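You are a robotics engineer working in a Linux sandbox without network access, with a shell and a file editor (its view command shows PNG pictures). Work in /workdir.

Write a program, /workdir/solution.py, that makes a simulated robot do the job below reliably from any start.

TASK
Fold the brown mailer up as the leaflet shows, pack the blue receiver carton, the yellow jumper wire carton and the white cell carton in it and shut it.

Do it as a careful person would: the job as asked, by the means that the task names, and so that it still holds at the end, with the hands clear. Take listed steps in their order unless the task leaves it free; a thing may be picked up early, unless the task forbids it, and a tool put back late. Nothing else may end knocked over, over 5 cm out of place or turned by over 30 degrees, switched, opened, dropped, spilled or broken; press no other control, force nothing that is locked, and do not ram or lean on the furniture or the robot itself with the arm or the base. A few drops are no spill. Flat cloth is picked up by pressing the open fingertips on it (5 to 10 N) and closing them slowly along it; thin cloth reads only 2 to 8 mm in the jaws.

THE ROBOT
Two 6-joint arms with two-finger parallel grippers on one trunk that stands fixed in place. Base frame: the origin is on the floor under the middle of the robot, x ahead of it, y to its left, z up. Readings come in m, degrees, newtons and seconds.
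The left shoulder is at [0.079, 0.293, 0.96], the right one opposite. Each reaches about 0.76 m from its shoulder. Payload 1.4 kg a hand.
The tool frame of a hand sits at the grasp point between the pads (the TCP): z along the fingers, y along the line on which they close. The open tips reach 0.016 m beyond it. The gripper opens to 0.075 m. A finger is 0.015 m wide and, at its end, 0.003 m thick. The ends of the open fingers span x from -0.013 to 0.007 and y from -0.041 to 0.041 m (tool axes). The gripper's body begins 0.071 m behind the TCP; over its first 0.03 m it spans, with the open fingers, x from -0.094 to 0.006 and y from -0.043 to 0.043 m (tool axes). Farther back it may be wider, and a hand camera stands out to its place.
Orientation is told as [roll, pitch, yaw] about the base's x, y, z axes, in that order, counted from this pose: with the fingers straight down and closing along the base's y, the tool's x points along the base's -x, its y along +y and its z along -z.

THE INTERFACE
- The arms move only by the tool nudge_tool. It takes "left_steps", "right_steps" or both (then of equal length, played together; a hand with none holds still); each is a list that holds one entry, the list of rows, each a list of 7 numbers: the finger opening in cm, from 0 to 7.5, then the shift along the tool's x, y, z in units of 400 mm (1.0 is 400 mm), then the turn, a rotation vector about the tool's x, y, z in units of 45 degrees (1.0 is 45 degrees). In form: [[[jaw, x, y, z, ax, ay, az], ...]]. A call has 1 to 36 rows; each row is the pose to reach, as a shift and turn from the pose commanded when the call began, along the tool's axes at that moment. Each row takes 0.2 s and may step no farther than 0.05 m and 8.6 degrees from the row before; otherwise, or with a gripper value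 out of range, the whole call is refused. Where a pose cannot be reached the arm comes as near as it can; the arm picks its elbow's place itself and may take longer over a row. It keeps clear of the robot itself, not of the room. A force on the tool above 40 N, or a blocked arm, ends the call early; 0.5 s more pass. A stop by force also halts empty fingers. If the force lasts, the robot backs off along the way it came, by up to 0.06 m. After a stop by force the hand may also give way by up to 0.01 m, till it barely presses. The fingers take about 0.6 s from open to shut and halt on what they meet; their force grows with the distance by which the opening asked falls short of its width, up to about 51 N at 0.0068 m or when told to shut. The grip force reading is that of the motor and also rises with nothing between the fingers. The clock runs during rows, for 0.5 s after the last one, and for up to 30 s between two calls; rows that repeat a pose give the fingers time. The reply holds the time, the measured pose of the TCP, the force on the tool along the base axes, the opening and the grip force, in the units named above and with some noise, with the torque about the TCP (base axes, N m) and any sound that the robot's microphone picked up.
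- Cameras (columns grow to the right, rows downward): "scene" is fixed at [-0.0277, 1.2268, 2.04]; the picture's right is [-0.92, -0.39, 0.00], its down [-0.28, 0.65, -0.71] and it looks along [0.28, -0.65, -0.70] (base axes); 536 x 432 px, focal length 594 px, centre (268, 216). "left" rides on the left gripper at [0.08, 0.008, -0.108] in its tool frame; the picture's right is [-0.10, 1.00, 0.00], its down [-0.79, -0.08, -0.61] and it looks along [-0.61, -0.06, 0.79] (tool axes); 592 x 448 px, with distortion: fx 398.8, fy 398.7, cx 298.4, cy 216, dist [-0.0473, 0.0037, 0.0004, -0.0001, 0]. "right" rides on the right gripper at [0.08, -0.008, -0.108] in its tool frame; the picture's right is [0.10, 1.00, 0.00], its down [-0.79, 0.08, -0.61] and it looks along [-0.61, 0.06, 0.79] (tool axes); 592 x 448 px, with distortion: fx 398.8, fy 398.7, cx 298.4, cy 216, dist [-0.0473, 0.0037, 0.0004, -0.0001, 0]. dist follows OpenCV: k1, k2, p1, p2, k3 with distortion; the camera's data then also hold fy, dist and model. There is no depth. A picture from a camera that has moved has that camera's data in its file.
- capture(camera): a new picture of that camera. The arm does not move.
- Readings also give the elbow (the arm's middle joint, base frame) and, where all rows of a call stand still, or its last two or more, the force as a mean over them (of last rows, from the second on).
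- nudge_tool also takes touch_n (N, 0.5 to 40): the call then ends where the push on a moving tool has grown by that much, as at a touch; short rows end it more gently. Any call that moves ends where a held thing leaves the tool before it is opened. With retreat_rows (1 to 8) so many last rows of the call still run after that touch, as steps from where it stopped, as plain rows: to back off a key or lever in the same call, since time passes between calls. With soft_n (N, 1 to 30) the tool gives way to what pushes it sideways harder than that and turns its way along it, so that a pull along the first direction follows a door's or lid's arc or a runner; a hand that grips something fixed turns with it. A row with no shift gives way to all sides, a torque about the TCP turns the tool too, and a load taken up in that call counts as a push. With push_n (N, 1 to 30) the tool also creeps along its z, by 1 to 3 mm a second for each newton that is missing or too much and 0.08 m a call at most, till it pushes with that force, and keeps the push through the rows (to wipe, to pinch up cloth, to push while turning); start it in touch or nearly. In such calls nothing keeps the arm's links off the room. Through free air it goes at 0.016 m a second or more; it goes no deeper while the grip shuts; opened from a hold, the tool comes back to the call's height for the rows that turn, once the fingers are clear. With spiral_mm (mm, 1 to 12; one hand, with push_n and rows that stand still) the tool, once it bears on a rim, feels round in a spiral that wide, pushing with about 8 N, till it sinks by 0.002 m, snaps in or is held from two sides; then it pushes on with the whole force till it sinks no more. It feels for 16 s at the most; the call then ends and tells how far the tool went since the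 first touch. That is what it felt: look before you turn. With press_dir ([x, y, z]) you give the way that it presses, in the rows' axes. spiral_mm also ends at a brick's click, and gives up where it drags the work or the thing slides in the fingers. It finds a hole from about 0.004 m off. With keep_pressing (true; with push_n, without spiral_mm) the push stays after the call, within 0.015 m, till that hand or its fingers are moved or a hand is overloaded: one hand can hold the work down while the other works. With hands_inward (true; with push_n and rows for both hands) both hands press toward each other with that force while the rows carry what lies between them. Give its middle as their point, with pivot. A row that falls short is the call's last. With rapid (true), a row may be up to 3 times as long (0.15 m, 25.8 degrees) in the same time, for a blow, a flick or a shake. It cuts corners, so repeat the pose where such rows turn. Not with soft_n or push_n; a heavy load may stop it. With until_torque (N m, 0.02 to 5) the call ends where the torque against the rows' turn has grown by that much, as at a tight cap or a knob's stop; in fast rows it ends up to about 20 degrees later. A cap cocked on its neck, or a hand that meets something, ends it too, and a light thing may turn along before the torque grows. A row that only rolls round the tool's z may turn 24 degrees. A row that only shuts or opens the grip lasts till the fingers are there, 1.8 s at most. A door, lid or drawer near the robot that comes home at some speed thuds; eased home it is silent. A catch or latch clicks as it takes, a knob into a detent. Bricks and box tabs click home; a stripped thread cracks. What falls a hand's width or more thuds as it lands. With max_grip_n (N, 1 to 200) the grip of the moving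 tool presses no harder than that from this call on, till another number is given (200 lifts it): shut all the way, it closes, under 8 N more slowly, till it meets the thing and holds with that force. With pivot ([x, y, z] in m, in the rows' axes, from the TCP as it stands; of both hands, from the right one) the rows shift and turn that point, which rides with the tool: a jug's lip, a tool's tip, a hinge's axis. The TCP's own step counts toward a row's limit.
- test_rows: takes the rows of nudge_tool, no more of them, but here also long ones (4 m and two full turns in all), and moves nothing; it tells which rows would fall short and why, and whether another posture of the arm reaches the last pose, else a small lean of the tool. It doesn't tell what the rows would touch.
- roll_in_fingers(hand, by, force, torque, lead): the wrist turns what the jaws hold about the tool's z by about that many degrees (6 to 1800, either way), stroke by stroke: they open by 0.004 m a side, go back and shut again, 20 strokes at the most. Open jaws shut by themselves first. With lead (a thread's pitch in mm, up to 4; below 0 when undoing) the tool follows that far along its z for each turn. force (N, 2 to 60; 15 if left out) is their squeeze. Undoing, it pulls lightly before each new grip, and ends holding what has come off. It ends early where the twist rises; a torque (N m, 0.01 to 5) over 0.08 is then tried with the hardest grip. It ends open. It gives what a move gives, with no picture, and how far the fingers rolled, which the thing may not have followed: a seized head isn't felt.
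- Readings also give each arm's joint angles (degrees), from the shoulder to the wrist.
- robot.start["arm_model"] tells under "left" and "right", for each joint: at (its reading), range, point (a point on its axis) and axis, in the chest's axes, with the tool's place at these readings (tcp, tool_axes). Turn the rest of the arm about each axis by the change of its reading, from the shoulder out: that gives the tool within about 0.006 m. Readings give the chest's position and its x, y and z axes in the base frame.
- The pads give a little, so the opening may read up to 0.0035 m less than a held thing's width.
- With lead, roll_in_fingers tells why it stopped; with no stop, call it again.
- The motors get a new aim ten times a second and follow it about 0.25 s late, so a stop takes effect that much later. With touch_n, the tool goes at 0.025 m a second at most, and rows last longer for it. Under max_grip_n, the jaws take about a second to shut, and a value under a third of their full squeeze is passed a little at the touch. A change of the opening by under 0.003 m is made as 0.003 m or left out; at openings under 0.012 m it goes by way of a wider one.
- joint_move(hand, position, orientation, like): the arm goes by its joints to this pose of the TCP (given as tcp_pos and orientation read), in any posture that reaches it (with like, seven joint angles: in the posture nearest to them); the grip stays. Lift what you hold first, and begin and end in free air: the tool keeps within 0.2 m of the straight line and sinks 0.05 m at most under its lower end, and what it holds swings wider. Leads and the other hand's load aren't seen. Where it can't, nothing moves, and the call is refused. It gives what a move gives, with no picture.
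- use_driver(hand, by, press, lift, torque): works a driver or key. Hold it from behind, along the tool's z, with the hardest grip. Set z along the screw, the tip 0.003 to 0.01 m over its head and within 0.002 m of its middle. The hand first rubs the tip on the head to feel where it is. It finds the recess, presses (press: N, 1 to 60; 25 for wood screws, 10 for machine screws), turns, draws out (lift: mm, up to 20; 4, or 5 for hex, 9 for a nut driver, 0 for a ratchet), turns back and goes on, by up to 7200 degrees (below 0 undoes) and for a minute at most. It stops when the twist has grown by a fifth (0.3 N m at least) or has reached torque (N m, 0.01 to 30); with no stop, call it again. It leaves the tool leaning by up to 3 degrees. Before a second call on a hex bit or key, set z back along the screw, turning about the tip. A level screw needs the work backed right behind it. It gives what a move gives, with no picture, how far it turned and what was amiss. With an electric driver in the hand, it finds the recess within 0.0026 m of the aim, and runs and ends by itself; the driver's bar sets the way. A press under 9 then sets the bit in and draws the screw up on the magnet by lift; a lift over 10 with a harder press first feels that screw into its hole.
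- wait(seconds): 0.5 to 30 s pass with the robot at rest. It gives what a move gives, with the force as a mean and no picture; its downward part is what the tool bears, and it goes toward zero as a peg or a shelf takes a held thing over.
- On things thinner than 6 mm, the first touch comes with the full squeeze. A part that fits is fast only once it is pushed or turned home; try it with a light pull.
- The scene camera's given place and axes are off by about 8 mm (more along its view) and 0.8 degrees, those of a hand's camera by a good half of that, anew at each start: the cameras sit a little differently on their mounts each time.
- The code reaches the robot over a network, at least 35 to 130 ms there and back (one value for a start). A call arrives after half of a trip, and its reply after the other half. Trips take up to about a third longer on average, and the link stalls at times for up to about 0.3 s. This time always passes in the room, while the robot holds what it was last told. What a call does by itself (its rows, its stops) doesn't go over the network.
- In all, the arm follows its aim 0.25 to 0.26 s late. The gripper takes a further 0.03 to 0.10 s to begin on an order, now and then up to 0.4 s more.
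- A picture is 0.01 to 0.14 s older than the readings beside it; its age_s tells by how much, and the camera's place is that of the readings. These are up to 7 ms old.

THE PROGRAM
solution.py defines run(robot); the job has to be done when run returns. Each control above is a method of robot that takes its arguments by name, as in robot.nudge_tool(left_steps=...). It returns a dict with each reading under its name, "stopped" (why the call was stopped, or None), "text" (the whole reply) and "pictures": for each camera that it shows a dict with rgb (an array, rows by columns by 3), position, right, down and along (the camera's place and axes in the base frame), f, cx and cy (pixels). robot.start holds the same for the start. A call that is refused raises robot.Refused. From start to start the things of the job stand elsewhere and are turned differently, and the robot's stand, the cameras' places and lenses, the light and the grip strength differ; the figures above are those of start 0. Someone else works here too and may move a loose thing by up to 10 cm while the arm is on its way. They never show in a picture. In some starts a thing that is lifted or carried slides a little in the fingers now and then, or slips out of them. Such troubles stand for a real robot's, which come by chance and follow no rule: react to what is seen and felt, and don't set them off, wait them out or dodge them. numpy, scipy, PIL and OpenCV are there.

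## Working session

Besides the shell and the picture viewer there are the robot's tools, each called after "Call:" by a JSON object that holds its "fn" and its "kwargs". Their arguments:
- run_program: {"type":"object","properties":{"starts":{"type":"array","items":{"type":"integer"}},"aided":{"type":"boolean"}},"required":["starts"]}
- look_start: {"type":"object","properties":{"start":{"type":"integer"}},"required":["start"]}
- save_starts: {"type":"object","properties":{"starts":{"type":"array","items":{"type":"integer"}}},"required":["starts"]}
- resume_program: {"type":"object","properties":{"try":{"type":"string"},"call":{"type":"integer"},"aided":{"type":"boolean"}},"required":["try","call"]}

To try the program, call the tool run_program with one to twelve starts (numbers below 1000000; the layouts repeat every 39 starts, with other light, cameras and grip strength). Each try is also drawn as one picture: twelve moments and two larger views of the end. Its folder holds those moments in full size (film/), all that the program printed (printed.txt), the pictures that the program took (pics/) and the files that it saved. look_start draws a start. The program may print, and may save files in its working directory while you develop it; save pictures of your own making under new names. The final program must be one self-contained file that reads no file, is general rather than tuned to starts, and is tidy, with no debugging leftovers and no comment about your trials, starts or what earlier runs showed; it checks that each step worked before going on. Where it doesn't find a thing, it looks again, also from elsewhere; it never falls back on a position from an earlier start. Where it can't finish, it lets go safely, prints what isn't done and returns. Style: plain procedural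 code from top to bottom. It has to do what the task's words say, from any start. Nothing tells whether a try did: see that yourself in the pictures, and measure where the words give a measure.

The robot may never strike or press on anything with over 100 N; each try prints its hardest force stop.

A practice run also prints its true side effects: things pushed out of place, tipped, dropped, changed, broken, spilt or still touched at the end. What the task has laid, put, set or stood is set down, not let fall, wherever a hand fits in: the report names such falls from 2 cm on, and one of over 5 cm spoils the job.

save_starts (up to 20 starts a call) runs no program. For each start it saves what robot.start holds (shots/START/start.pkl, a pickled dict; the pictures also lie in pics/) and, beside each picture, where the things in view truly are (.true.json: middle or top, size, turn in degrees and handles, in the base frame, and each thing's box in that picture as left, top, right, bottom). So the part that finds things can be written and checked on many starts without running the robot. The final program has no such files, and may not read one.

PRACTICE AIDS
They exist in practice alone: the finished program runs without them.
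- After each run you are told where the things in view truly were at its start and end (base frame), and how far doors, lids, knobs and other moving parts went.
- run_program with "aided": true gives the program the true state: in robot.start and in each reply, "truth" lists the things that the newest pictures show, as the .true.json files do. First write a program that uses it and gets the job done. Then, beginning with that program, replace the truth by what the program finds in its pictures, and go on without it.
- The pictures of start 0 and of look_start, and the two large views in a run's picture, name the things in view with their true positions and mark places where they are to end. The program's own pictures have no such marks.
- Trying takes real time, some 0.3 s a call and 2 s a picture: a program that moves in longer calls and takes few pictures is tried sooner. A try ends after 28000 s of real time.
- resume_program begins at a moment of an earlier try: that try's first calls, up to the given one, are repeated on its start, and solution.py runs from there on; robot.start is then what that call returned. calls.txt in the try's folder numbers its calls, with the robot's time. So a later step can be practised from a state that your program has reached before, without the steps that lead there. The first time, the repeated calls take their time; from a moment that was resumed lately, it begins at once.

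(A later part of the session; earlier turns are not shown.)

```bash
cd /workdir; cat src/a_core.py src/b_0model.py
```

```text
import numpy as np
import cv2
from scipy.ndimage import map_coordinates
from scipy.optimize import least_squares
from scipy.spatial.transform import Rotation

HANDS = ("left", "right")
SIDE = {"left": -1, "right": 1}
TABLE = 0.740
BOARD = 0.003
TIP = np.array([0.0, 0.0, 0.016])
DOWN = np.diag([-1.0, 1.0, -1.0])
JOINTS = [0, 1, 3, 4, 5, 6]
STIFFNESS = np.array([80.0, 80.0, 80.0, 10.0, 10.0, 10.0])
X, Y, Z = np.eye(3)

world = {}
arms = {}


class Unfinished(Exception):
    """A step that could not be done."""


# ---------------------------------------------------------------- geometry

def turn(vector):
    """The rotation matrix of a rotation vector."""
    return cv2.Rodrigues(np.asarray(vector, float))[0]


def spin(axis, degrees):
    return turn(np.asarray(axis, float) * np.radians(degrees))


def turn_of(matrix):
    return Rotation.from_matrix(matrix).as_rotvec()


def unit(vector):
    vector = np.asarray(vector, float)
    return vector / np.linalg.norm(vector, axis=-1, keepdims=True)


def frame(axes=np.eye(3), origin=(0, 0, 0)):
    result = np.eye(4)
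    result[:3, :3] = axes
    result[:3, 3] = origin
    return result


def place(pose, points):
    return np.asarray(points, float) @ pose[:3, :3].T + pose[:3, 3]


def flat_frame(x, y, angle, z=TABLE):
    return frame(turn(Z * angle), (x, y, z))


def heading(pose):
    return np.arctan2(pose[1, 0], pose[0, 0])


def wrap(angle):
    return (angle + np.pi) % (2 * np.pi) - np.pi


def blend(a, b, share):
    step = turn_of(b[:3, :3] @ a[:3, :3].T)
    return frame(turn(step * share) @ a[:3, :3], a[:3, 3] + share * (b[:3, 3] - a[:3, 3]))


def gap(a, b):
    """Distance in m and angle in degrees between two poses."""
    return (np.linalg.norm(a[:3, 3] - b[:3, 3]),
            np.degrees(np.linalg.norm(turn_of(a[:3, :3] @ b[:3, :3].T))))


def shifted(pose, step):
    return frame(pose[:3, :3], pose[:3, 3] + step)


# -------------------------------------------------------------- kinematics

def forward(hand, q, jacobian=False):
    """The pose of the fingertips at the joint angles q."""
    arm = arms[hand]
    axes, origin = np.eye(3), np.zeros(3)
    points, lines = np.empty((6, 3)), np.empty((6, 3))
    for i in range(6):
        point, line = arm["point"][i], arm["axis"][i]
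        points[i], lines[i] = axes @ point + origin, axes @ line
        axes = axes @ turn(line * (q[i] - arm["at"][i]))
        origin = points[i] - axes @ point
    pose = frame(axes, origin) @ arm["home"]
    if jacobian:
        return pose, np.vstack([np.cross(lines, pose[:3, 3] - points).T, lines.T])
    return pose


def inverse(hand, pose, q):
    """Joint angles near q for a pose of the fingertips, and by how much they miss it."""
    low, high = arms[hand]["range"].T
    weight = np.array([1, 1, 1, 0.1, 0.1, 0.1])
    q = np.array(q, float)
    for _ in range(40):
        now, jacobian = forward(hand, q, True)
        error = weight * np.r_[pose[:3, 3] - now[:3, 3], turn_of(pose[:3, :3] @ now[:3, :3].T)]
        if np.linalg.norm(error) < 1e-5:
            break
        jacobian = jacobian * weight[:, None]
        push = jacobian.T @ error
        jacobian[:, ((q <= low) & (push < 0)) | ((q >= high) & (push > 0))] = 0
        step = jacobian.T @ np.linalg.solve(jacobian @ jacobian.T + 1e-5 * np.eye(6), error)
        if np.abs(step).max() < 1e-6:
            break
        q = np.clip(q + step * min(1, 0.3 / np.abs(step).max()), low, high)
    return q, np.linalg.norm(error)


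def read_pose(hand):
    reply = world["reply"]
    axes = Rotation.from_euler("xyz", reply[hand + "_orientation"], degrees=True).as_matrix() @ DOWN
    return frame(axes, reply[hand + "_tcp_pos"] + axes @ TIP)


def read_joints(hand):
    q = np.radians(np.array(world["reply"][hand + "_joint angles"])[JOINTS])
    return inverse(hand, read_pose(hand), q)[0]


def true_pose(hand):
    """Where the fingertips are, by the readings and the calibration."""
    return forward(hand, read_joints(hand) + arms[hand]["offset"])


def set_up(robot):
    world.update(robot=robot, reply=robot.start, clicks=0)
    chest = np.array([0.0, 0.0, round(robot.start["chest position"][2], 3)])
    for hand in HANDS:
        model = robot.start["arm_model"][hand]
        axes = Rotation.from_matrix(np.array(model["tool_axes"]).T).as_matrix()
        arms[hand] = arm = {
            "at": np.radians(np.array(model["at"])[JOINTS]),
            "range": np.radians(np.array(model["range"])[JOINTS]),
            "point": np.array(model["point"])[JOINTS] + chest,
            "axis": unit(np.array(model["axis"])[JOINTS]),
            "home": frame(axes, model["tcp"] + chest + axes @ TIP),
            "offset": np.zeros(6),
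            "friction": np.radians([0.35, 1.3, 1.0, 1.3, 1.1, 1.0]),
            "sag": np.zeros(6),
            "lead": np.zeros(6),
            "force": np.zeros(6),
            "jaw": 0.075,
            "mount": camera_mount(hand),
            "lags": [],
        }
        arm["q"] = read_joints(hand)
        arm["goal"] = arm["sent"] = forward(hand, arm["q"])


def camera_mount(hand):
    """The nominal pose of a hand's camera in the frame of the fingertips."""
    side = SIDE[hand]
    right, along = unit([0.1 * side, 1.0, 0.0]), unit([-0.6094, 0.0609 * side, 0.7905])
    axes = Rotation.from_matrix(np.array([right, np.cross(along, right), along]).T).as_matrix()
    return frame(axes, np.array([0.08, -0.008 * side, -0.108]) - TIP)


# ------------------------------------------------------------------ motion

def send(aims, **options):
    """Plays lists of (commanded pose, opening), one for each moving hand."""
    count = max(len(rows) for rows in aims.values())
    aims = {hand: rows + rows[-1:] * (count - len(rows)) for hand, rows in aims.items()}
    to_tcp = frame(origin=-TIP)
    for first in range(0, count, 36):
        steps = {}
        for hand, rows in aims.items():
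            back = np.linalg.inv(arms[hand]["sent"] @ to_tcp)
            steps[hand + "_steps"] = [[]]
            for pose, jaw in rows[first:first + 36]:
                step = back @ pose @ to_tcp
                row = np.r_[100 * jaw, step[:3, 3] / 0.4, turn_of(step[:3, :3]) / np.radians(45)]
                steps[hand + "_steps"][0].append(row.tolist())
                arms[hand]["sent"], arms[hand]["jaw"] = pose, jaw
        reply = world["reply"] = world["robot"].nudge_tool(**steps, **options)
        world["clicks"] += reply["text"].count("click")
        if reply["stopped"] or "out of reach" in reply["text"]:
            for hand in aims:
                synchronise(hand)
            return False
    return True


def synchronise(hand):
    """Makes the pose that the arm is commanded to known, by a joint move to where it stands."""
    arm = arms[hand]
    q = read_joints(hand)
    pose = forward(hand, q)
    angles = Rotation.from_matrix(pose[:3, :3] @ DOWN).as_euler("xyz", degrees=True)
    world["reply"] = world["robot"].joint_move(hand=hand, position=place(pose, -TIP).tolist(),
                                               orientation=angles.tolist(),
                                               like=world["reply"][hand + "_joint angles"])
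    arm.update(sent=pose, q=q + arm["offset"], lead=np.zeros(6), force=np.zeros(6))
    arm["goal"] = forward(hand, arm["q"])


def command(hand):
    """The pose to ask for, so that the soft joints come to rest at their goal and bear the wanted force."""
    arm = arms[hand]
    low, high = arm["range"].T
    strain = forward(hand, arm["q"], True)[1].T @ arm["force"] / STIFFNESS
    q = arm["q"] - arm["offset"] + arm["lead"] + arm["sag"] + strain
    return forward(hand, np.clip(q, low + 0.002, high - 0.002))


def plan(hand, stops, speed, jaw):
    """Rows through poses or (pose, force or wrench) pairs, with a lead on each joint that makes up for its friction."""
    arm = arms[hand]
    rows = []
    for stop in stops:
        pose, force = stop if isinstance(stop, tuple) else (stop, np.zeros(3))
        force = np.r_[force, np.zeros(6 - len(force))]
        begin, before = arm["goal"], arm["force"]
        distance, angle = gap(begin, pose)
        count = int(np.ceil(max(1, distance / (0.2 * speed) - 0.01, angle / 5.5, np.linalg.norm(force - before) / 3)))
        for share in np.arange(1, count + 1) / count:
            q = inverse(hand, blend(begin, pose, share), arm["q"])[0]
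            limit = np.maximum(arm["friction"], np.abs(arm["lead"]))
            arm["lead"] = np.clip(arm["lead"] + 8 * (q - arm["q"]), -limit, limit)
            if np.abs(q - arm["q"]).max() > 1e-3:
                arm["lead"] = np.clip(arm["lead"], -arm["friction"], arm["friction"])
            arm["q"], arm["force"] = q, before + share * (force - before)
            rows.append((command(hand), jaw))
        arm["goal"] = pose
    return rows


def within_steps(aims):
    """Splits rows, for all hands alike, wherever one would step too far."""
    count = max(len(rows) for rows in aims.values())
    result = {hand: [] for hand in aims}
    last = {hand: arms[hand]["sent"] for hand in aims}
    for i in range(count):
        now = {hand: rows[min(i, len(rows) - 1)] for hand, rows in aims.items()}
        parts = max(int(np.ceil((np.array(gap(last[hand], now[hand][0])) / (0.045, 8.0)).max())) for hand in aims)
        parts = max(parts, 1)
        for hand, (pose, jaw) in now.items():
            result[hand] += [(blend(last[hand], pose, (k + 1) / parts), jaw) for k in range(parts)]
            last[hand] = pose
    return result


def move(paths, speed=0.15, jaw=None, rest=0, **options):
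    """Takes the fingertips of one hand or both through lists of poses."""
    aims = {}
    for hand, poses in paths.items():
        opening = jaw.get(hand) if isinstance(jaw, dict) else jaw
        rows = plan(hand, poses, speed, arms[hand]["jaw"] if opening is None else opening)
        aims[hand] = rows
    aims = {hand: rows + rows[-1:] * rest for hand, rows in within_steps(aims).items()}
    return send(aims, **options)


def settle(*hands, within=0.0012):
    """Corrects what friction has left of a move through free air."""
    for _ in range(4):
        aims = {}
        for hand in hands:
            arm = arms[hand]
            if gap(true_pose(hand), forward(hand, arm["q"]))[0] < within:
                continue
            error = arm["q"] - arm["offset"] - read_joints(hand)
            held = (arm["lead"] + error) * np.sign(error)
            fresh = np.sign(error) * np.maximum(held, 0.85 * arm["friction"])
            arm["lead"] = np.where(np.abs(error) > np.radians(0.1), fresh, arm["lead"] * 0.8)
            aims[hand] = [(command(hand), arm["jaw"])]
        if not aims:
            return
        send({hand: rows + rows[-1:] * 2 for hand, rows in within_steps(aims).items()})


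def reachable(hand, poses, margin=3.0):
    """Whether the arm can go straight through the poses and stay clear of its joints' limits."""
    arm = arms[hand]
    q, begin = arm["q"], arm["goal"]
    low, high = arm["range"].T
    for pose in poses:
        for share in (0.25, 0.5, 0.75, 1.0):
            q, miss = inverse(hand, blend(begin, pose, share), q)
            if miss > 1e-4:
                return False
        if np.minimum(q - low, high - q).min() < np.radians(margin):
            return False
        begin = pose
    return True


def tool(position, yaw=0.0, pitch=0.0, roll=0.0):
    """A pose of the fingertips: straight down, then rolled, pitched and turned."""
    return frame(spin(Z, yaw) @ spin(Y, pitch) @ spin(X, roll) @ DOWN, position)


def solve(hand, pose, margin=3.0):
    """Joint angles for a pose that keep clear of the joints' limits, or None."""
    low, high = arms[hand]["range"].T
    for twist in (0.0, 1.5, -1.5):
        q, miss = inverse(hand, pose, np.array([np.radians(bearing(hand, pose[:3, 3])), 0.6, 1.6, 0.9, 1.57, twist]))
        if miss < 1e-4 and np.minimum(q - low, high - q).min() > np.radians(margin):
            return q
    return None


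def travel(hand, pose, jaw=None, speed=0.25, rest=0):
    """Goes to a pose by turning each joint evenly, and no lower than the straight line."""
    begin, end = arms[hand]["q"], solve(hand, pose, 0.5)
    if end is None:
        raise Unfinished("a place is out of the arm's reach")
    shares = np.linspace(0, 1, 2 + int(np.abs(end - begin).max() / 0.2))[1:]
    poses = [forward(hand, begin + (end - begin) * share) for share in shares]
    for stop, share in zip(poses, shares):
        stop[2, 3] = max(stop[2, 3], arms[hand]["goal"][2, 3] * (1 - share) + pose[2, 3] * share)
    return go(hand, *poses, speed=speed, jaw=jaw, rest=rest)
# -------------------------------------------------------------- the mailer
# Its frame: the middle of the base's underside, x to the right wall, y to the lid. Each panel is told as it
# lies in the flat blank: the panel it hangs on, the way that leads away from that, the crease's distance
# from the middle, and its corners in mm. Panels that come in pairs end in "+" and "-".

def both_halves(half):
    return half + [(-x, y) for x, y in half[::-1]]


def make_panels():
    middle = {
        "base": (None, Y, 0, both_halves([(90.9, -54), (90.9, 54)])),
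        "front": ("base", -Y, 54, both_halves([(0, -106.6), (7, -109.6), (10, -116.6), (87.3, -116.6), (87.3, -54)])),
        "back": ("base", Y, 54, both_halves([(87.3, 54), (87.3, 117.2)])),
        "lid": ("back", Y, 117.2, both_halves([(79.3, 117.2), (79.3, 222)])),
        "tuck": ("lid", Y, 222, both_halves([(76, 222), (76, 265), (71, 277), (60, 281.5)]))}
    paired = {
        "front ear": ("front", 87.3, [(87.3, -114.8), (111, -113.5), (135.6, -100), (135.6, -61), (132, -58), (87.3, -58)]),
        "back ear": ("back", 87.3, [(87.3, 58), (132, 58), (135.6, 61), (135.6, 100), (111, 113.5), (87.3, 114.8)]),
        "wing": ("lid", 79.3, [(79.3, 118), (90, 120), (101, 125.5), (111, 133), (122, 146), (133, 164), (133, 196),
                               (79.3, 216)]),
        "outer": ("base", 90.9, [(90.9, -55.5), (153.9, -55.5), (153.9, 55.5), (90.9, 55.5)]),
        "top": ("outer", 153.9, [(153.9, -52.3), (160.6, -52.3), (160.6, 52.3), (153.9, 52.3)]),
        "inner": ("top", 160.6, [(160.6, -52), (220.3, -48.3), (220.3, 48.3), (160.6, 52)])}
    panels = {name: (parent, way, crease / 1000, np.array(corners) / 1000)
              for name, (parent, way, crease, corners) in middle.items()}
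    for sign, side in (("+", 1), ("-", -1)):
        for name, (parent, crease, corners) in paired.items():
            panels[name + sign] = (parent + sign if parent in paired else parent, side * X, crease / 1000,
                                   np.array(corners[::side]) * (side, 1) / 1000)
    return panels


PANELS = make_panels()


def panel_poses(box, angles):
    """For each panel, the pose that takes it from the flat blank to where it is at these crease angles."""
    poses = {None: box}
    for name, (parent, way, crease, _) in PANELS.items():
        axes, pivot = spin(np.cross(way, Z), angles.get(name, 0.0)), way * crease + Z * BOARD / 2
        poses[name] = poses[parent] @ frame(axes, pivot - axes @ pivot)
    return poses
```

```bash
cd /workdir; cat src/b_vision.py src/c_calib.py
```

```text
# ----------------------------------------------------------------- cameras

def take(name):
    """A picture with its lens and, for a hand's camera, the joint angles that go with it."""
    data = world["robot"].capture(camera=name)["pictures"][name]
    return view_of(name, data)


def view_of(name, data):
    axes = Rotation.from_matrix(np.array([data["right"], data["down"], data["along"]]).T).as_matrix()
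    view = {"name": name, "rgb": np.asarray(data["rgb"]), "pose": frame(axes, data["position"]),
            "focal": np.array([data["f"], data.get("fy", data["f"])]),
            "centre": np.array([data["cx"], data["cy"]]) - 0.5,
            "lens": np.array(data.get("dist", np.zeros(5)), float)}
    if name in HANDS:
        arm = arms[name]
        view["q"] = inverse(name, view["pose"] @ np.linalg.inv(camera_mount(name)), read_joints(name))[0]
        view["jaw"] = world["reply"][name + "_grip_width"]
        view["pose"] = forward(name, view["q"] + arm["offset"]) @ arm["mount"]
    elif "scene" in world:
        view["pose"] = world["scene"]
    view["free"] = free_pixels(view)
    return view


def project(view, points, pose=None):
    pose = view["pose"] if pose is None else pose
    local = (np.asarray(points) - pose[:3, 3]) @ pose[:3, :3]
    depth = np.maximum(local[..., 2], 1e-3)
    x, y = local[..., 0] / depth, local[..., 1] / depth
    square = np.minimum(x * x + y * y, 2.0)
    k1, k2, p1, p2, k3 = view["lens"]
    gain = 1 + square * (k1 + square * (k2 + square * k3))
    bent = np.stack([x * gain + 2 * p1 * x * y + p2 * (square + 2 * x * x),
                     y * gain + 2 * p2 * x * y + p1 * (square + 2 * y * y)], -1)
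    return bent * view["focal"] + view["centre"]


def sample(image, pixels, outside=np.nan, order=1):
    return map_coordinates(image, [pixels[..., 1], pixels[..., 0]], order=order, cval=outside)


FINGER = np.array([(0.0065, 0.0, 0.0), (0.0065, 0.0025, 0.0), (-0.006, 0.0, 0.0), (-0.006, 0.0025, 0.0),
                   (0.0065, 0.0, -0.075), (0.0065, 0.027, -0.072), (-0.075, 0.0, -0.062), (-0.075, 0.027, -0.062)])


def finger_corners(jaw):
    return [(FINGER + (0, jaw / 2, 0)) * (1, side, 1) for side in (-1, 1)]


def free_pixels(view):
    """Zero where the camera's own gripper may be in the picture."""
    free = np.ones(view["rgb"].shape[:2], np.uint8)
    if view["name"] in HANDS:
        arm = arms[view["name"]]
        body = [(x, y, -0.072) for x in (0.004, -0.09) for y in (-0.06, 0.06)] + [(0.004, y, -0.1) for y in (-0.06, 0.06)]
        for corners in finger_corners(view["jaw"]) + [np.array(body)]:
            pixels = project(view, corners, arm["mount"]).clip(-2000, 2000)
            cv2.fillConvexPoly(free, cv2.convexHull(pixels.round().astype(np.int32)), 0)
        width = 7 if arm.get("calibrated") else 41
        free = cv2.erode(free, cv2.getStructuringElement(cv2.MORPH_ELLIPSE, (width, width)))
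    return free


def top_view(view, image, xs, ys, z, pose=np.eye(4)):
    """An image as seen on a level grid; NaN where the camera doesn't see the grid."""
    gx, gy = np.meshgrid(xs, ys)
    pixels = project(view, place(pose, np.stack([gx, gy, np.full_like(gx, z)], -1)))
    return np.where(sample(view["free"], pixels, 0, 0) > 0, sample(image, pixels), np.nan)


def warmth(view, blur=0.8):
    """Log of red over blue: about 0.45 on card and 0 on the table."""
    rgb = cv2.GaussianBlur(view["rgb"].astype(np.float32), (0, 0), blur) + 4
    return np.log(rgb[..., 0] / rgb[..., 2])


def card_votes(view):
    """+1 where the picture has the card's colour, -1 on plain grey, 0 where it can't tell."""
    rgb = cv2.GaussianBlur(view["rgb"].astype(np.float32), (0, 0), 1.0) + 4
    warm, red = np.log(rgb[..., 0] / rgb[..., 2]), np.log(rgb[..., 0] / rgb[..., 1])
    lit = rgb[..., 1] > 0.45 * np.percentile(rgb[..., 1], 80)
    card = (warm > 0.2) & (warm < 0.7) & (red > 0) & (red < 0.27)
    return np.where(lit, np.where(card, 1.0, -1.0), 0.0).astype(np.float32)


# --------------------------------------------------------------- the blank
# Its frame: the middle of the base's underside, x to the right wall, y to the lid.

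HALF_OUTLINE = np.array([
    (10, -116.6), (87.3, -116.6), (87.3, -114.8), (111, -113.5), (135.6, -100), (135.6, -61), (132, -58),
    (90, -58), (90, -55.5), (153.9, -55.5), (153.9, -52.3), (220.3, -48.3), (220.3, 48.3), (153.9, 52.3),
    (153.9, 55.5), (90, 55.5), (90, 58), (132, 58), (135.6, 61), (135.6, 100), (111, 113.5), (87.3, 114.8),
    (80, 118), (90, 120), (101, 125.5), (111, 133), (122, 146), (133, 164), (133, 196), (81, 215.5),
    (81, 222), (76, 222), (76, 265), (71, 277), (60, 281.5), (0, 281.5)]) / 1000
OUTLINE = np.vstack([HALF_OUTLINE, HALF_OUTLINE[::-1] * (-1, 1)])
SLOT = np.array([(82, 17), (82, 39), (86.5, 39), (86.5, 17)]) / 1000


def outline_marks():
    """Points along the blank's cut edges and slots, with their outward directions."""
    edges = list(zip(HALF_OUTLINE, HALF_OUTLINE[1:]))
    for slot in (SLOT, SLOT[::-1] * (1, -1)):
        edges += list(zip(slot, np.roll(slot, -1, 0)))
    points, outward = [], []
    for a, b in edges:
        length = np.linalg.norm(b - a)
        if length < 0.008 or 0.055 < abs(a[1]) < 0.059 and a[1] == b[1]:
            continue
        for along in np.arange(0.003, length - 0.0029, 0.005):
            for side in (1, -1):
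                points.append(np.r_[(a + (b - a) * along / length) * (side, 1), BOARD])
                outward.append(np.array([(b[1] - a[1]) * side, a[0] - b[0], 0]) / length)
    return np.array(points), np.array(outward)


def search_blank(views):
    """The flat blank's rough pose and how well it fits, by matching its shape to the card's colour."""
    cell = 0.005
    xs, ys = np.arange(-0.15, 1.0, cell), np.arange(-0.5, 0.8, cell)
    votes = sum(np.nan_to_num(top_view(v, card_votes(v), xs, ys, TABLE + BOARD)) for v in views)
    votes = np.clip(votes, -1, 1).astype(np.float32)
    half, best = 64, (-1, None)
    for angle in np.radians(np.arange(0, 360, 3)):
        shape = np.zeros((2 * half + 1,) * 2, np.uint8)
        corners = OUTLINE @ turn(Z * angle)[:2, :2].T / cell + half
        cv2.fillPoly(shape, [(corners * 16).round().astype(np.int32)], 1, shift=4)
        rim = cv2.dilate(shape, np.ones((9, 9), np.uint8)) - shape
        pattern = (0.5 * shape / shape.sum() - 0.5 * rim / rim.sum()).astype(np.float32)
        _, score, _, (i, j) = cv2.minMaxLoc(cv2.matchTemplate(votes, pattern, cv2.TM_CCORR))
        if score > best[0]:
            best = (score, flat_frame(xs[i + half], ys[j + half], angle))
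    return best[1], best[0]


def find_edges(view, image, points, outward, reach, least, pose=None):
    """Seeks a fall of the image across each mark; gives the marks found, their pixels and directions."""
    pixels = project(view, points, pose)
    along = project(view, points + np.cross(Z, outward) * 1e-3, pose) - pixels
    across = unit(along[:, ::-1] * (1, -1) + 1e-9)
    across *= np.sign(((project(view, points + outward * 1e-3, pose) - pixels) * across).sum(1))[:, None]
    steps = np.arange(-reach - 1, reach + 1.01, 0.25)
    line = pixels[:, None] + steps[:, None] * across[:, None]
    profile = sample(image, line)
    fall = np.nan_to_num(profile[:, :-8] - profile[:, 8:]) * sample(view["free"], line[:, 4:-4], 0, 0)
    index = fall.argmax(1)
    found = (fall.max(1) > least) & (index > 0) & (index < fall.shape[1] - 1)
    found &= sample(view["free"], pixels, 0, 0) > 0
    return found, (pixels + steps[4:-4][index][:, None] * across)[found], across[found]


def nudged(pose, change):
    return frame(turn(change[:3]) @ pose[:3, :3], pose[:3, 3] + change[3:])


def fit_camera(view, blank, reaches=(30, 18, 10, 5, 3, 2)):
    """Fits the camera's pose to the blank's edges; keeps the edges found in the view."""
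    rgb = cv2.GaussianBlur(view["rgb"].astype(np.float32), (0, 0), 0.8)
    image = rgb[..., 0] - rgb[..., 2]
    marks, outward = outline_marks()
    points, outward = place(blank, marks), outward @ blank[:3, :3].T
    pose = view["pose"]
    for reach in reaches:
        found, pixels, across = find_edges(view, image, points, outward, reach, 12, pose)
        if found.sum() < 30:
            return False

        def misses(change):
            now = nudged(pose, change)
            prior = np.r_[turn_of(now[:3, :3] @ view["pose"][:3, :3].T) / 0.03, (now - view["pose"])[:3, 3] / 0.008]
            return np.r_[((project(view, points[found], now) - pixels) * across).sum(1), prior * reach / 4]

        fit = least_squares(misses, np.zeros(6), loss="cauchy", f_scale=max(0.5, reach / 4))
        pose = nudged(pose, fit.x)
    good = np.abs(fit.fun[:-6]) < 1.2
    view.update(fitted=pose, marks=marks[found][good], pixels=pixels[good], across=across[good])
    seen = sample(view["free"], project(view, points, pose), 0, 0).sum()
    return good.sum() > max(40, 0.55 * seen)


def fingertip_pixels(views):
    """Where the two open fingers end in a hand's pictures."""
    grey = np.percentile([view["rgb"].astype(np.float32).mean(2) for view in views], 70, axis=0)
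    mount = camera_mount(views[0]["name"])
    tips = []
    for corners in finger_corners(views[0]["jaw"]):
        u, v = project(views[0], corners[0], mount).round().astype(int)
        patch = cv2.resize(grey[v - 35:v + 55, u - 45:u + 45], None, fx=4, fy=4, interpolation=cv2.INTER_CUBIC)
        dark = patch < (np.percentile(patch[240:], 10) + np.median(patch[:80])) / 2
        _, labels, stats, _ = cv2.connectedComponentsWithStats(dark.astype(np.uint8))
        rows, columns = np.nonzero(labels == 1 + stats[1:, cv2.CC_STAT_AREA].argmax())
        end = np.argsort(rows, kind="stable")[:600]
        tips.append((np.array([columns[end].mean(), rows[end].mean()]) + 0.5) / 4 - 0.5 + (u - 45, v - 35))
    return np.array(tips)
# ------------------------------------------------------------- calibration

def park_pose(hand):
    side = SIDE[hand]
    return tool((0.25, -0.36 * side, 0.93), yaw=15 * side)


def go(hand, *poses, speed=0.2, jaw=None, rest=0):
    return move({hand: list(poses)}, speed, jaw, rest)


def looking_pose(hand, target, distance, yaw, pitch, roll=0.0):
    """A pose from which the hand's camera has the target in the clear part of its picture."""
    camera = tool((0, 0, 0), yaw, pitch, roll) @ arms[hand]["mount"]
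    sight = camera[:3, :3] @ unit([0, -0.2, 1])
    return tool(target - distance * sight - camera[:3, 3], yaw, pitch, roll)


def bearing(hand, point):
    base = arms[hand]["point"][0]
    return np.degrees(np.arctan2(point[1] - base[1], point[0] - base[0]))


def survey(hand, blank):
    """Pictures of the flat blank from varied postures."""
    arm = arms[hand]
    target = place(blank, (0, 0.03, BOARD))
    views = []
    for yaw, pitch, roll, distance in ((0, 5, 0, 0.36), (-55, 0, 15, 0.26), (-25, -15, -15, 0.30),
                                       (10, 20, 0, 0.24), (30, -10, 15, 0.32), (65, 5, -10, 0.26)):
        for share in (1.0, 0.7, 0.4, 0.0):
            pose = looking_pose(hand, target, distance, bearing(hand, target) + share * yaw,
                                share * pitch - 12 * (1 - share), share * roll)
            if pose[2, 3] > TABLE + 0.04 and reachable(hand, [pose]):
                before = arm["q"]
                go(hand, pose, speed=0.2, jaw=0.075, rest=3)
                arm["lags"].append((np.sign(arm["lead"]) * (np.abs(arm["lead"]) > 0.9 * arm["friction"]),
                                    inverse(hand, arm["sent"], arm["q"])[0] - read_joints(hand)))
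                view = take(hand)
                if fit_camera(view, blank):
                    views.append(view)
                break
    return views


def learn_friction(hand):
    """Friction and sag of each joint, from how far it stayed behind its commands."""
    arm = arms[hand]
    ways, lags = np.array(arm["lags"]).transpose(1, 2, 0)
    for joint, (way, lag) in enumerate(zip(ways, lags)):
        terms = np.vstack([np.c_[way, np.ones(len(way))][way != 0], np.eye(2)])
        values = np.r_[lag[way != 0], arm["friction"][joint], arm["sag"][joint]]
        arm["friction"][joint], arm["sag"][joint] = np.linalg.lstsq(terms, values, rcond=None)[0]


def calibrate(views, blank):
    """Finds the joints' zero errors, the cameras' mounts and the blank's pose from pictures of it."""
    hands = [hand for hand in HANDS if any(view["name"] == hand for view in views)]
    own = {hand: [view for view in views if view["name"] == hand] for hand in hands}
    tips = {hand: fingertip_pixels(own[hand]) for hand in hands}
    tip_marks = np.array([(0.0047, side * (0.0375 + 0.0012), 0) for side in (-1, 1)])
    middle = np.array([0, 0.03, BOARD])

    def unpack(values):
        parts = dict(zip(hands, values[3:].reshape(-1, 12)))
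        moved = flat_frame(blank[0, 3] + values[0], blank[1, 3] + values[1], heading(blank) + values[2])
        return moved, {hand: (part[:6], nudged(camera_mount(hand), part[6:]), part) for hand, part in parts.items()}

    def misses(values):
        moved, parts = unpack(values)
        result = []
        for hand, (offset, mount, part) in parts.items():
            result += [part[:6] / 0.025, part[6:9] / 0.006, part[9:] / 0.003,
                       (project(own[hand][0], tip_marks, mount) - tips[hand]).ravel() / 0.5]
            for view in own[hand]:
                error = np.linalg.inv(moved) @ forward(hand, view["q"] + offset) @ mount @ view["sees"]
                result += [(place(error, middle) - middle) / 0.0008, turn_of(error[:3, :3]) / 0.005]
        return np.concatenate(result)

    for view in views:
        view.setdefault("sees", np.linalg.inv(view["fitted"]) @ blank)
    fit = least_squares(misses, np.zeros(3 + 12 * len(hands)), loss="soft_l1", f_scale=2.0, x_scale=0.01)
    moved, parts = unpack(fit.x)
    for hand, (offset, mount, _) in parts.items():
        arm = arms[hand]
        arm["q"] = arm["q"] - arm["offset"] + offset
        arm.update(offset=offset, mount=mount, calibrated=True, goal=forward(hand, arm["q"]))
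    world["calibration"] = np.sqrt(np.mean(fit.fun ** 2))
    return moved
```

```bash
cd /workdir; cat src/d_fold.py src/e_sides.py src/f_pack.py src/g_lid.py
```

```text
# ----------------------------------------------------------------- folding
# A bench frame stands on the table under the mailer with x ahead. Points on it are told as
# (ahead, outward, up), outward being the side of the hand concerned.

OTHER = {"left": "right", "right": "left"}


def bench_of(box):
    quarters = np.round(heading(box) / (np.pi / 2))
    return box @ frame(turn(-Z * quarters * np.pi / 2))


def mirror(hand):
    return np.diag([1.0, -SIDE[hand], 1.0])


def hand_at(hand, bench, point, lean=0.0, pitch=0.0, yaw=0.0, touch=(0, 0, 0)):
    """The pose that puts a point of the hand at a point of the bench, the wrist leaning outward."""
    axes = spin(X, -lean) @ spin(Z, yaw) @ spin(Y, pitch) @ DOWN
    flip = mirror(hand)
    return bench @ frame(flip @ axes @ flip, flip @ (np.asarray(point, float) - axes @ touch))


def push(hand, bench, inward=0.0, down=0.0):
    return bench[:3, :3] @ mirror(hand) @ (0, -inward, -down)


def on_arc(hinge, radius, angle, ahead=0.0, proud=0.004):
    """A point just outside a panel that turns up about a crease which runs ahead."""
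    cos, sin = np.cos(np.radians(angle)), np.sin(np.radians(angle))
    return ahead, hinge + radius * cos + proud * sin, BOARD / 2 + radius * sin - proud * cos


def hold_down(hand, bench, point, lean, pitch, high=0.08):
    """Presses the shut fingers on the card and leaves them there."""
    def at(height):
        return hand_at(hand, bench, (*point, height), lean, pitch)

    go(hand, at(high), jaw=0.0, rest=2)
    go(hand, at(0.015), rest=1)
    go(hand, at(0.005), (at(0.004), -16 * Z), speed=0.04, rest=2)


def let_go(hand, high=0.08):
    pose = arms[hand]["goal"]
    go(hand, pose, shifted(pose, 0.02 * Z), speed=0.05)
    go(hand, shifted(pose, high * Z))


def get_under(hand, bench, ahead, edge, jaw=0.075):
    """Lifts a panel's cut edge by friction, then tips the outer finger under it."""
    first = np.degrees(np.arcsin(0.006 / jaw))

    def at(out, up, lean=first, pitch=0.0, yaw=-8.0):
        return hand_at(hand, bench, (ahead, edge + out, up), lean, pitch, yaw, (-0.005, jaw / 2, 0))

    go(hand, at(0.010, 0.06), jaw=jaw, rest=2)
    go(hand, at(0.010, 0.01), rest=2)
    settle(hand)
    go(hand, at(0.008, 0.001), (at(0.006, 0), push(hand, bench, 0, 4)), speed=0.03, rest=1)
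    go(hand, (at(0, 0), push(hand, bench, 4, 4)), (at(0, 0), push(hand, bench, 7, 4)),
       (at(0, 0), push(hand, bench, 5, 0)), speed=0.03, rest=1)
    mark("touch", hand)
    force = push(hand, bench, 5, 0.5)
    go(hand, (at(-0.001, 0.016), force), speed=0.03, rest=1)
    mark("up", hand)
    go(hand, (at(-0.001, 0.016, first, -30), force), (at(-0.001, 0.016, 20, -30, 0), force),
       (at(-0.001, 0.016, 40, -30, 0), force), at(-0.014, 0.016, 50, -15, 0), speed=0.03, rest=1)
    mark("under", hand)


def raise_panel(hand, bench, ahead, hinge, radius, top, jaw=0.075):
    """Swings a panel up on the outer finger that lies under its edge, and lets it spring back."""
    def at(angle, out=0.0):
        return hand_at(hand, bench, on_arc(hinge, radius + out, angle, ahead, 0.0015), 48, -15, 0, (0, jaw / 2, 0))

    first = np.degrees(0.02 / radius)
    go(hand, *[at(angle) for angle in np.linspace(first, top, 12)], speed=0.1, rest=3)
    mark("raised", hand)
    go(hand, *[at(angle) for angle in np.linspace(top, 0.38 * top, 6)], at(0.38 * top, 0.04), speed=0.1)
    mark("let", hand)


def across(hand, bench, angle):
    """The way in which a panel with a crease that runs ahead is pushed at this angle."""
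    return push(hand, bench, np.sin(np.radians(angle)), -np.cos(np.radians(angle)))


def swing(hand, stages, force=2.0, limit=9.0):
    """Follows a panel through stages (pose, way to push, opening), with as much force as it takes to keep up."""
    for pose, along, jaw in stages:
        go(hand, (pose, force * along), speed=0.06, jaw=jaw, rest=1)
        lag = (pose - true_pose(hand))[:3, 3] @ along
        levers = forward(hand, arms[hand]["q"], True)[1][:3].T @ along
        trace(hand, force, lag)
        force = np.clip(force + 0.7 * lag / np.sum(levers ** 2 / STIFFNESS), 0, limit)
    return force
# --------------------------------------------------------------- the sides
# Here the lid points ahead.

def way_on(hand, bench, direction):
    return bench[:3, :3] @ mirror(hand) @ direction


def backed_off(pose, distance):
    return pose @ frame(origin=(0, 0, -distance))


def pinch(hand, pose, force=200):
    """Shuts the jaws and tells how thick the thing between them is."""
    move({hand: [pose]}, jaw=0.0, rest=5, max_grip_n=force)
    return world["reply"][hand + "_grip_width"]


def flap_stage(hand, bench, hinge, end, angle, radius, height, lean, pitch):
    """The shut fingers on the outside of a flap whose crease stands upright at the far (+1) or near (-1) end."""
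    cos, sin = np.cos(np.radians(angle)), np.sin(np.radians(angle))
    proud = 0.0035 + 0.005 * abs(cos)
    point = end * (0.054 - radius * sin + proud * cos), hinge + radius * cos + proud * sin, height
    return hand_at(hand, bench, point, lean, pitch), way_on(hand, bench, (-end * cos, -sin, 0)), 0.0


def fold_flap(hand, stage, top):
    """Folds a flap well past square and holds it there, so that it springs back to about square."""
    first = stage(-35)[0]
    go(hand, backed_off(first, 0.07), jaw=0.0)
    go(hand, first, stage(-10)[0], speed=0.08)
    swing(hand, [stage(angle) for angle in np.linspace(5, top, 11)], 1.5, 5)
    mark("flap", hand, ("scene", hand))
    world["robot"].wait(seconds=20)
    go(hand, *[stage(angle)[0] for angle in np.linspace(top - 10, 65, 6)], backed_off(stage(65)[0], 0.07), speed=0.08)
    mark("set", hand)


def fold_ears(hand, bench):
    fold_flap(hand, lambda a: flap_stage(hand, bench, 0.0873, 1, a, np.interp(a, (-35, -10), (0.045, 0.037)), 0.03,
                                         np.interp(a, (0, 90), (60, 52)), np.interp(a, (0, 50, 130), (-5, -15, -40))), 155)
    go(hand, hand_at(hand, bench, (-0.06, 0.17, 0.12), 30, -30))
    fold_flap(hand, lambda a: flap_stage(hand, bench, 0.0873, -1, a, 0.037, 0.036,
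                                         28, np.interp(a, (0, 90, 140), (-30, -20, -12))), 142)


def right_back_wall(hand, bench):
    """Pushes the back wall upright from behind, under the wing."""
    def at(ahead, out=0.072):
        return hand_at(hand, bench, (ahead, out, 0.032), 68, 3, 0, (0.0065, 0, 0))

    go(hand, hand_at(hand, bench, (0.02, 0.19, 0.09), 50, -10), at(0.085, 0.17), at(0.085))
    go(hand, at(0.062), (at(0.055), way_on(hand, bench, (-2, 0, 0))), speed=0.03, rest=2)
    mark("upright", hand)
    go(hand, at(0.07), at(0.075, 0.10), speed=0.03)
    go(hand, at(0.075, 0.17), hand_at(hand, bench, (0.02, 0.20, 0.09), 30, -5))


def roll_stage(hand, bench, outer, rolled, lean, jaw=None, outside=None):
    """The inner fingertip on the inner wall, which has rolled so far on the outer wall."""
    def toward(angle):
        return np.array([np.cos(np.radians(angle)), np.sin(np.radians(angle))])

    total = outer + rolled
    radius = np.interp(rolled, (100, 150), (0.042, 0.054))
    out, up = (np.array([0.0909, 0.0015]) + 0.063 * toward(outer) + 0.0067 * toward(outer + min(rolled, 90))
               + radius * toward(total) + 0.0025 * toward(total - 90))
    jaw = outside - out - 0.001 if jaw is None else jaw
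    ahead, pitch = (np.interp(total, (60, 150), ends) for ends in ((0, 0.02), (-25, -44)))
    pose = hand_at(hand, bench, (ahead, out, up), lean, pitch, 0, (0.004, -jaw / 2 - 0.001, 0))
    return pose, across(hand, bench, min(total, 185)), jaw


def palm_press(hand, bench, force):
    """The pose astride a rolled wall in which the palm bears on its top, and the wrench for that."""
    pose = hand_at(hand, bench, (0.023, 0.087, 0.011), 0, -44)
    return pose, np.r_[-force * Z, np.cross(pose[:3, :3] @ (0.006, 0, -0.085), -force * Z)]


def roll_side(hand, bench):
    """Raises the outer wall, rolls the inner wall down over the ears and pinches the tabs home."""
    def lifted(angle, out=0.0):
        return hand_at(hand, bench, on_arc(0.0909, 0.116 + out, angle, 0, 0.0015), 48, -20, 0, (0, 0.02, 0))

    def stage(*values):
        return roll_stage(hand, bench, *values)

    get_under(hand, bench, 0, 0.2203, 0.04)
    go(hand, *[(lifted(a), across(hand, bench, a)) for a in np.linspace(10, 88, 12)], speed=0.08, rest=2)
    go(hand, *[lifted(a) for a in np.linspace(88, 35, 6)], lifted(35, 0.04), speed=0.1)
    mark("let", hand)
    checkpoint("let")
    first = stage(30, 0, 55, 0)[0]
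    go(hand, backed_off(first, 0.04), jaw=0.0, rest=3)
    go(hand, first, speed=0.08)
    force = swing(hand, [stage(45, 0, 55, 0), stage(60, 0, 48, 0), stage(75, 0, 40, 0), stage(90, 0, 35, 0),
                         stage(90, 15, 30, 0.015), stage(90, 30, 25, 0.02), stage(90, 45, 20, 0.03),
                         stage(90, 60, 15, 0.045), stage(90, 75, 8, 0.06)], 1, 6)
    mark("r75", hand)
    for rolled, outside in ((90, 0.108), (105, 0.108), (120, 0.104), (135, 0.097), (150, 0.095), (155, 0.095)):
        force = swing(hand, [stage(90, rolled, 0, None, outside)], force, 8)
        mark("r%d" % rolled, hand)
    checkpoint("r155")
    for jaw in (0.027, 0.02, 0.013):
        go(hand, (shifted(palm_press(hand, bench, 0)[0], way_on(hand, bench, (0, 0.004 - jaw / 2, 0))), -2 * Z), jaw=jaw, rest=2)
        mark("j", hand); log(world["reply"][hand + "_grip_width"], world["reply"][hand + "_grip_force"])
    log(pinch(hand, palm_press(hand, bench, 0)), world["clicks"])
    mark("pinched", hand)
    log(pinch(hand, palm_press(hand, bench, 0), 4), world["clicks"])
    mark("light", hand)
    go(hand, palm_press(hand, bench, 15), rest=2)
    mark("palm", hand, ("scene", hand))
    log(pinch(hand, palm_press(hand, bench, 15)), world["clicks"])
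    mark("pinched", hand)


def front_grip(hand, bench, up=0.034):
    return hand_at(hand, bench, (-0.0545, 0.05 + 0.4 * (up - 0.034), up), 0, -30, -90)


def hold_front(hand, bench):
    """Pinches the front wall and presses the mailer on the table."""
    travel(hand, front_grip(hand, bench, 0.11), 0.036)
    go(hand, front_grip(hand, bench), speed=0.1, rest=1)
    settle(hand)
    log("front", pinch(hand, front_grip(hand, bench), 30))
    go(hand, (front_grip(hand, bench), -8 * Z), rest=2)


def free_front(hand):
    pose = arms[hand]["goal"]
    go(hand, pose, rest=1)
    go(hand, pose, jaw=0.036, rest=2)
    go(hand, backed_off(shifted(pose, 0.03 * Z), 0.07), speed=0.12)
# ----------------------------------------------------------------- packing
# A carton's frame stands on the table under its middle, with x along its length.

CARTONS = {"blue": (0.062, 0.042, 0.017), "yellow": (0.070, 0.038, 0.016), "white": (0.050, 0.036, 0.018)}


def carton_grip(pitch=-30.0):
    return tool((0.002, 0, 0.007), 0, pitch)


def pick(name, carton, grip):
    jaw = CARTONS[name][1] + 0.022
    pose = carton @ grip
    travel("right", shifted(pose, 0.09 * Z), jaw)
    go("right", shifted(pose, 0.025 * Z), rest=1)
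    settle("right")
    go("right", pose, speed=0.06, rest=1)
    settle("right")
    width = pinch("right", pose, 20)
    go("right", shifted(pose, 0.09 * Z), speed=0.12)
    return width


def set_down(name, carton, grip, high=0.09):
    pose = carton @ grip
    travel("right", shifted(pose, high * Z), speed=0.2, rest=1)
    settle("right")
    go("right", shifted(pose, 0.012 * Z), speed=0.08, rest=1)
    settle("right")
    go("right", (pose, -2.5 * Z), speed=0.03, rest=2)
    mark("down", "right", ("scene",))
    go("right", pose, jaw=CARTONS[name][1] + 0.006, rest=3)
    go("right", shifted(pose, high * Z), speed=0.1)


def spread(bench):
    pose = bench @ tool((0.003, 0, BOARD + 0.006), 0, -30)
    go("right", shifted(pose, 0.09 * Z), jaw=0.0, rest=1)
    go("right", shifted(pose, 0.025 * Z), speed=0.1, rest=1)
    settle("right")
    go("right", pose, speed=0.05, rest=1)
    for jaw in np.linspace(0.012, 0.046, 5):
        go("right", pose, jaw=jaw, rest=1)
    go("right", pose, jaw=0.035, rest=1)
    go("right", shifted(pose, 0.09 * Z), speed=0.1)
# ----------------------------------------------------------------- the lid
# Angles of the lid and the tuck are counted from upright, toward the robot.

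LID_CREASE = np.array([0.055, 0.0, 0.0647])


def leaning(angle):
    """The directions along a panel and out of its outer face."""
    axes = spin(Y, -angle)
    return axes[:, 2], axes[:, 0]


def hold_side(hand, bench):
    """Presses the shut fingers on the top of a side wall, clear of the lid's way."""
    def at(up):
        return hand_at(hand, bench, (-0.035, 0.0885, up), 30, -25)

    travel(hand, backed_off(at(0.08), 0.06), 0.0)
    go(hand, at(0.076), rest=1)
    settle(hand)
    go(hand, at(0.067), (at(0.066), -18 * Z), speed=0.03, rest=2)


def leave(hand, distance=0.07):
    pose = arms[hand]["goal"]
    go(hand, pose, backed_off(shifted(pose, 0.01 * Z), 0.01), speed=0.05)
    go(hand, backed_off(shifted(pose, 0.01 * Z), distance))


def tuck_grip(bench, angle, out=0.048):
    corner = LID_CREASE + 0.1048 * leaning(-1)[0]
    return bench @ frame(spin(Y, -angle), corner) @ hand_at("right", np.eye(4), (0, out, 0.028), 0, -85, -90)


def crease_tuck(bench, top=95):
    """Takes the tuck by its right end and turns it down about its crease."""
    travel("right", tuck_grip(bench, 0, 0.15), 0.04)
    go("right", tuck_grip(bench, 0), speed=0.1, rest=1)
    settle("right")
    log(pinch("right", tuck_grip(bench, 0)))
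    twist = np.r_[0, 0, 0, -0.2 * bench[:3, 1]]
    for angle in np.linspace(0, top, 4)[1:]:
        go("right", *[(tuck_grip(bench, a), twist) for a in np.linspace(angle - top / 3, angle, 5)[1:]], rest=1)
        mark("tuck", "right")
    go("right", *[tuck_grip(bench, a) for a in np.linspace(top, 55, 6)])
    go("right", tuck_grip(bench, 55), jaw=0.03, rest=2)
    go("right", tuck_grip(bench, 55, 0.17))
    mark("creased", "right")


def wing_stage(hand, bench, angle):
    pose, way, jaw = flap_stage(hand, bench, 0.0793, 1, angle, 0.043, 0.12, 52, np.interp(angle, (0, 50, 130, 160), (-13, -20, -40, -50)))
    return shifted(pose, 0.002 * bench[:3, 0]), way, jaw


def fold_wing(hand, bench, top, hold=0):
    def stage(angle):
        return wing_stage(hand, bench, angle)

    travel(hand, backed_off(stage(-35)[0], 0.07), 0.0)
    go(hand, stage(-35)[0], stage(-10)[0], speed=0.08)
    force = swing(hand, [stage(angle) for angle in np.linspace(5, 45, 4)], 1.5, 5)
    mark("wing", hand)
    force = swing(hand, [stage(angle) for angle in np.linspace(58, 140, 7)], force, 5)
    for angle in np.linspace(140, top, 4)[1:]:
        force = swing(hand, [stage(angle)], force, 6)
        mark("wing%d" % angle, hand)
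    if hold:
        world["robot"].wait(seconds=hold)
    go(hand, *[stage(angle)[0] for angle in np.linspace(top - 10, 60, 6)], backed_off(stage(60)[0], 0.07), speed=0.08)
    mark("set", hand)


def across_lid(bench, point, roll):
    """The left hand with its jaws along the line ahead and its wrist rolled toward the robot."""
    return bench @ frame(spin(Y, -roll), point) @ tool((0, 0, 0), -90, -25) @ frame(origin=(-0.005, 0, 0))


def on_tuck(bench, lid, tuck, jaw=0.055):
    """The near fingertip on the tuck's outer face, the far one over the lid."""
    near = LID_CREASE + 0.1048 * leaning(lid)[0] + np.array([0.04, 0.0015]) @ leaning(lid + tuck)
    roll = np.interp(lid, (0, 30, 60), (10, 15, 32))
    pose = across_lid(bench, near + spin(Y, -roll) @ X * jaw / 2, roll)
    return pose, bench[:3, :3] @ spin(Y, -lid - tuck), jaw


def on_lid(bench, lid, jaw, roll, radius=0.07):
    """The far fingertip on the lid."""
    far = LID_CREASE + np.array([radius, 0.0015]) @ leaning(lid)
    return across_lid(bench, far - spin(Y, -roll) @ X * jaw / 2, roll), bench[:3, :3] @ spin(Y, -lid), jaw


def steer(hand, stages, force, limit):
    """Follows stages (pose, axes, opening) with whatever force, told in those axes, keeps the tips on their way."""
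    for pose, axes, jaw in stages:
        go(hand, (pose, axes @ force), speed=0.06, jaw=jaw, rest=1)
        lag = (pose - true_pose(hand))[:3, 3]
        levers = forward(hand, arms[hand]["q"], True)[1][:3]
        log("    f=", np.round(force, 1), "lag", np.round(axes.T @ lag * 1000, 1))
        force = force + 0.6 * axes.T @ np.linalg.solve(levers / STIFFNESS @ levers.T + 0.002 * np.eye(3), lag)
        force *= min(1, limit / np.linalg.norm(force))
    return force


def shut_lid(bench):
    hand = "left"
    first = on_tuck(bench, 0, 45)[0]
    travel(hand, shifted(first, 0.04 * Z), 0.055)
    go(hand, shifted(first, 0.01 * Z), rest=1)
    settle(hand)
    force = -1.0 * X
    for lid, tuck in ((2, 55), (6, 65), (11, 75), (17, 85), (23, 94), (29, 102), (35, 108), (41, 112), (47, 115), (53, 116),
                      (58, 116), (63, 114)):
        force = steer(hand, [on_tuck(bench, lid, tuck)], force, 9)
        mark("l%d" % lid)
    checkpoint("entered")
    force = -2.0 * X
    for lid, jaw, roll in ((64, 0.047, 32), (68, 0.055, 25), (73, 0.06, 15), (79, 0.06, 8), (85, 0.06, 0), (90, 0.06, 0)):
        force = steer(hand, [on_lid(bench, lid, jaw, roll)], force, 12)
        mark("l%d" % lid)
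    go(hand, (on_lid(bench, 90, 0.06, 0)[0], -12 * Z), rest=2)
    mark("pressed", hand)
    checkpoint("pressed")
    world["robot"].wait(seconds=30)
    let_go(hand)
    mark("shut", hand)
```

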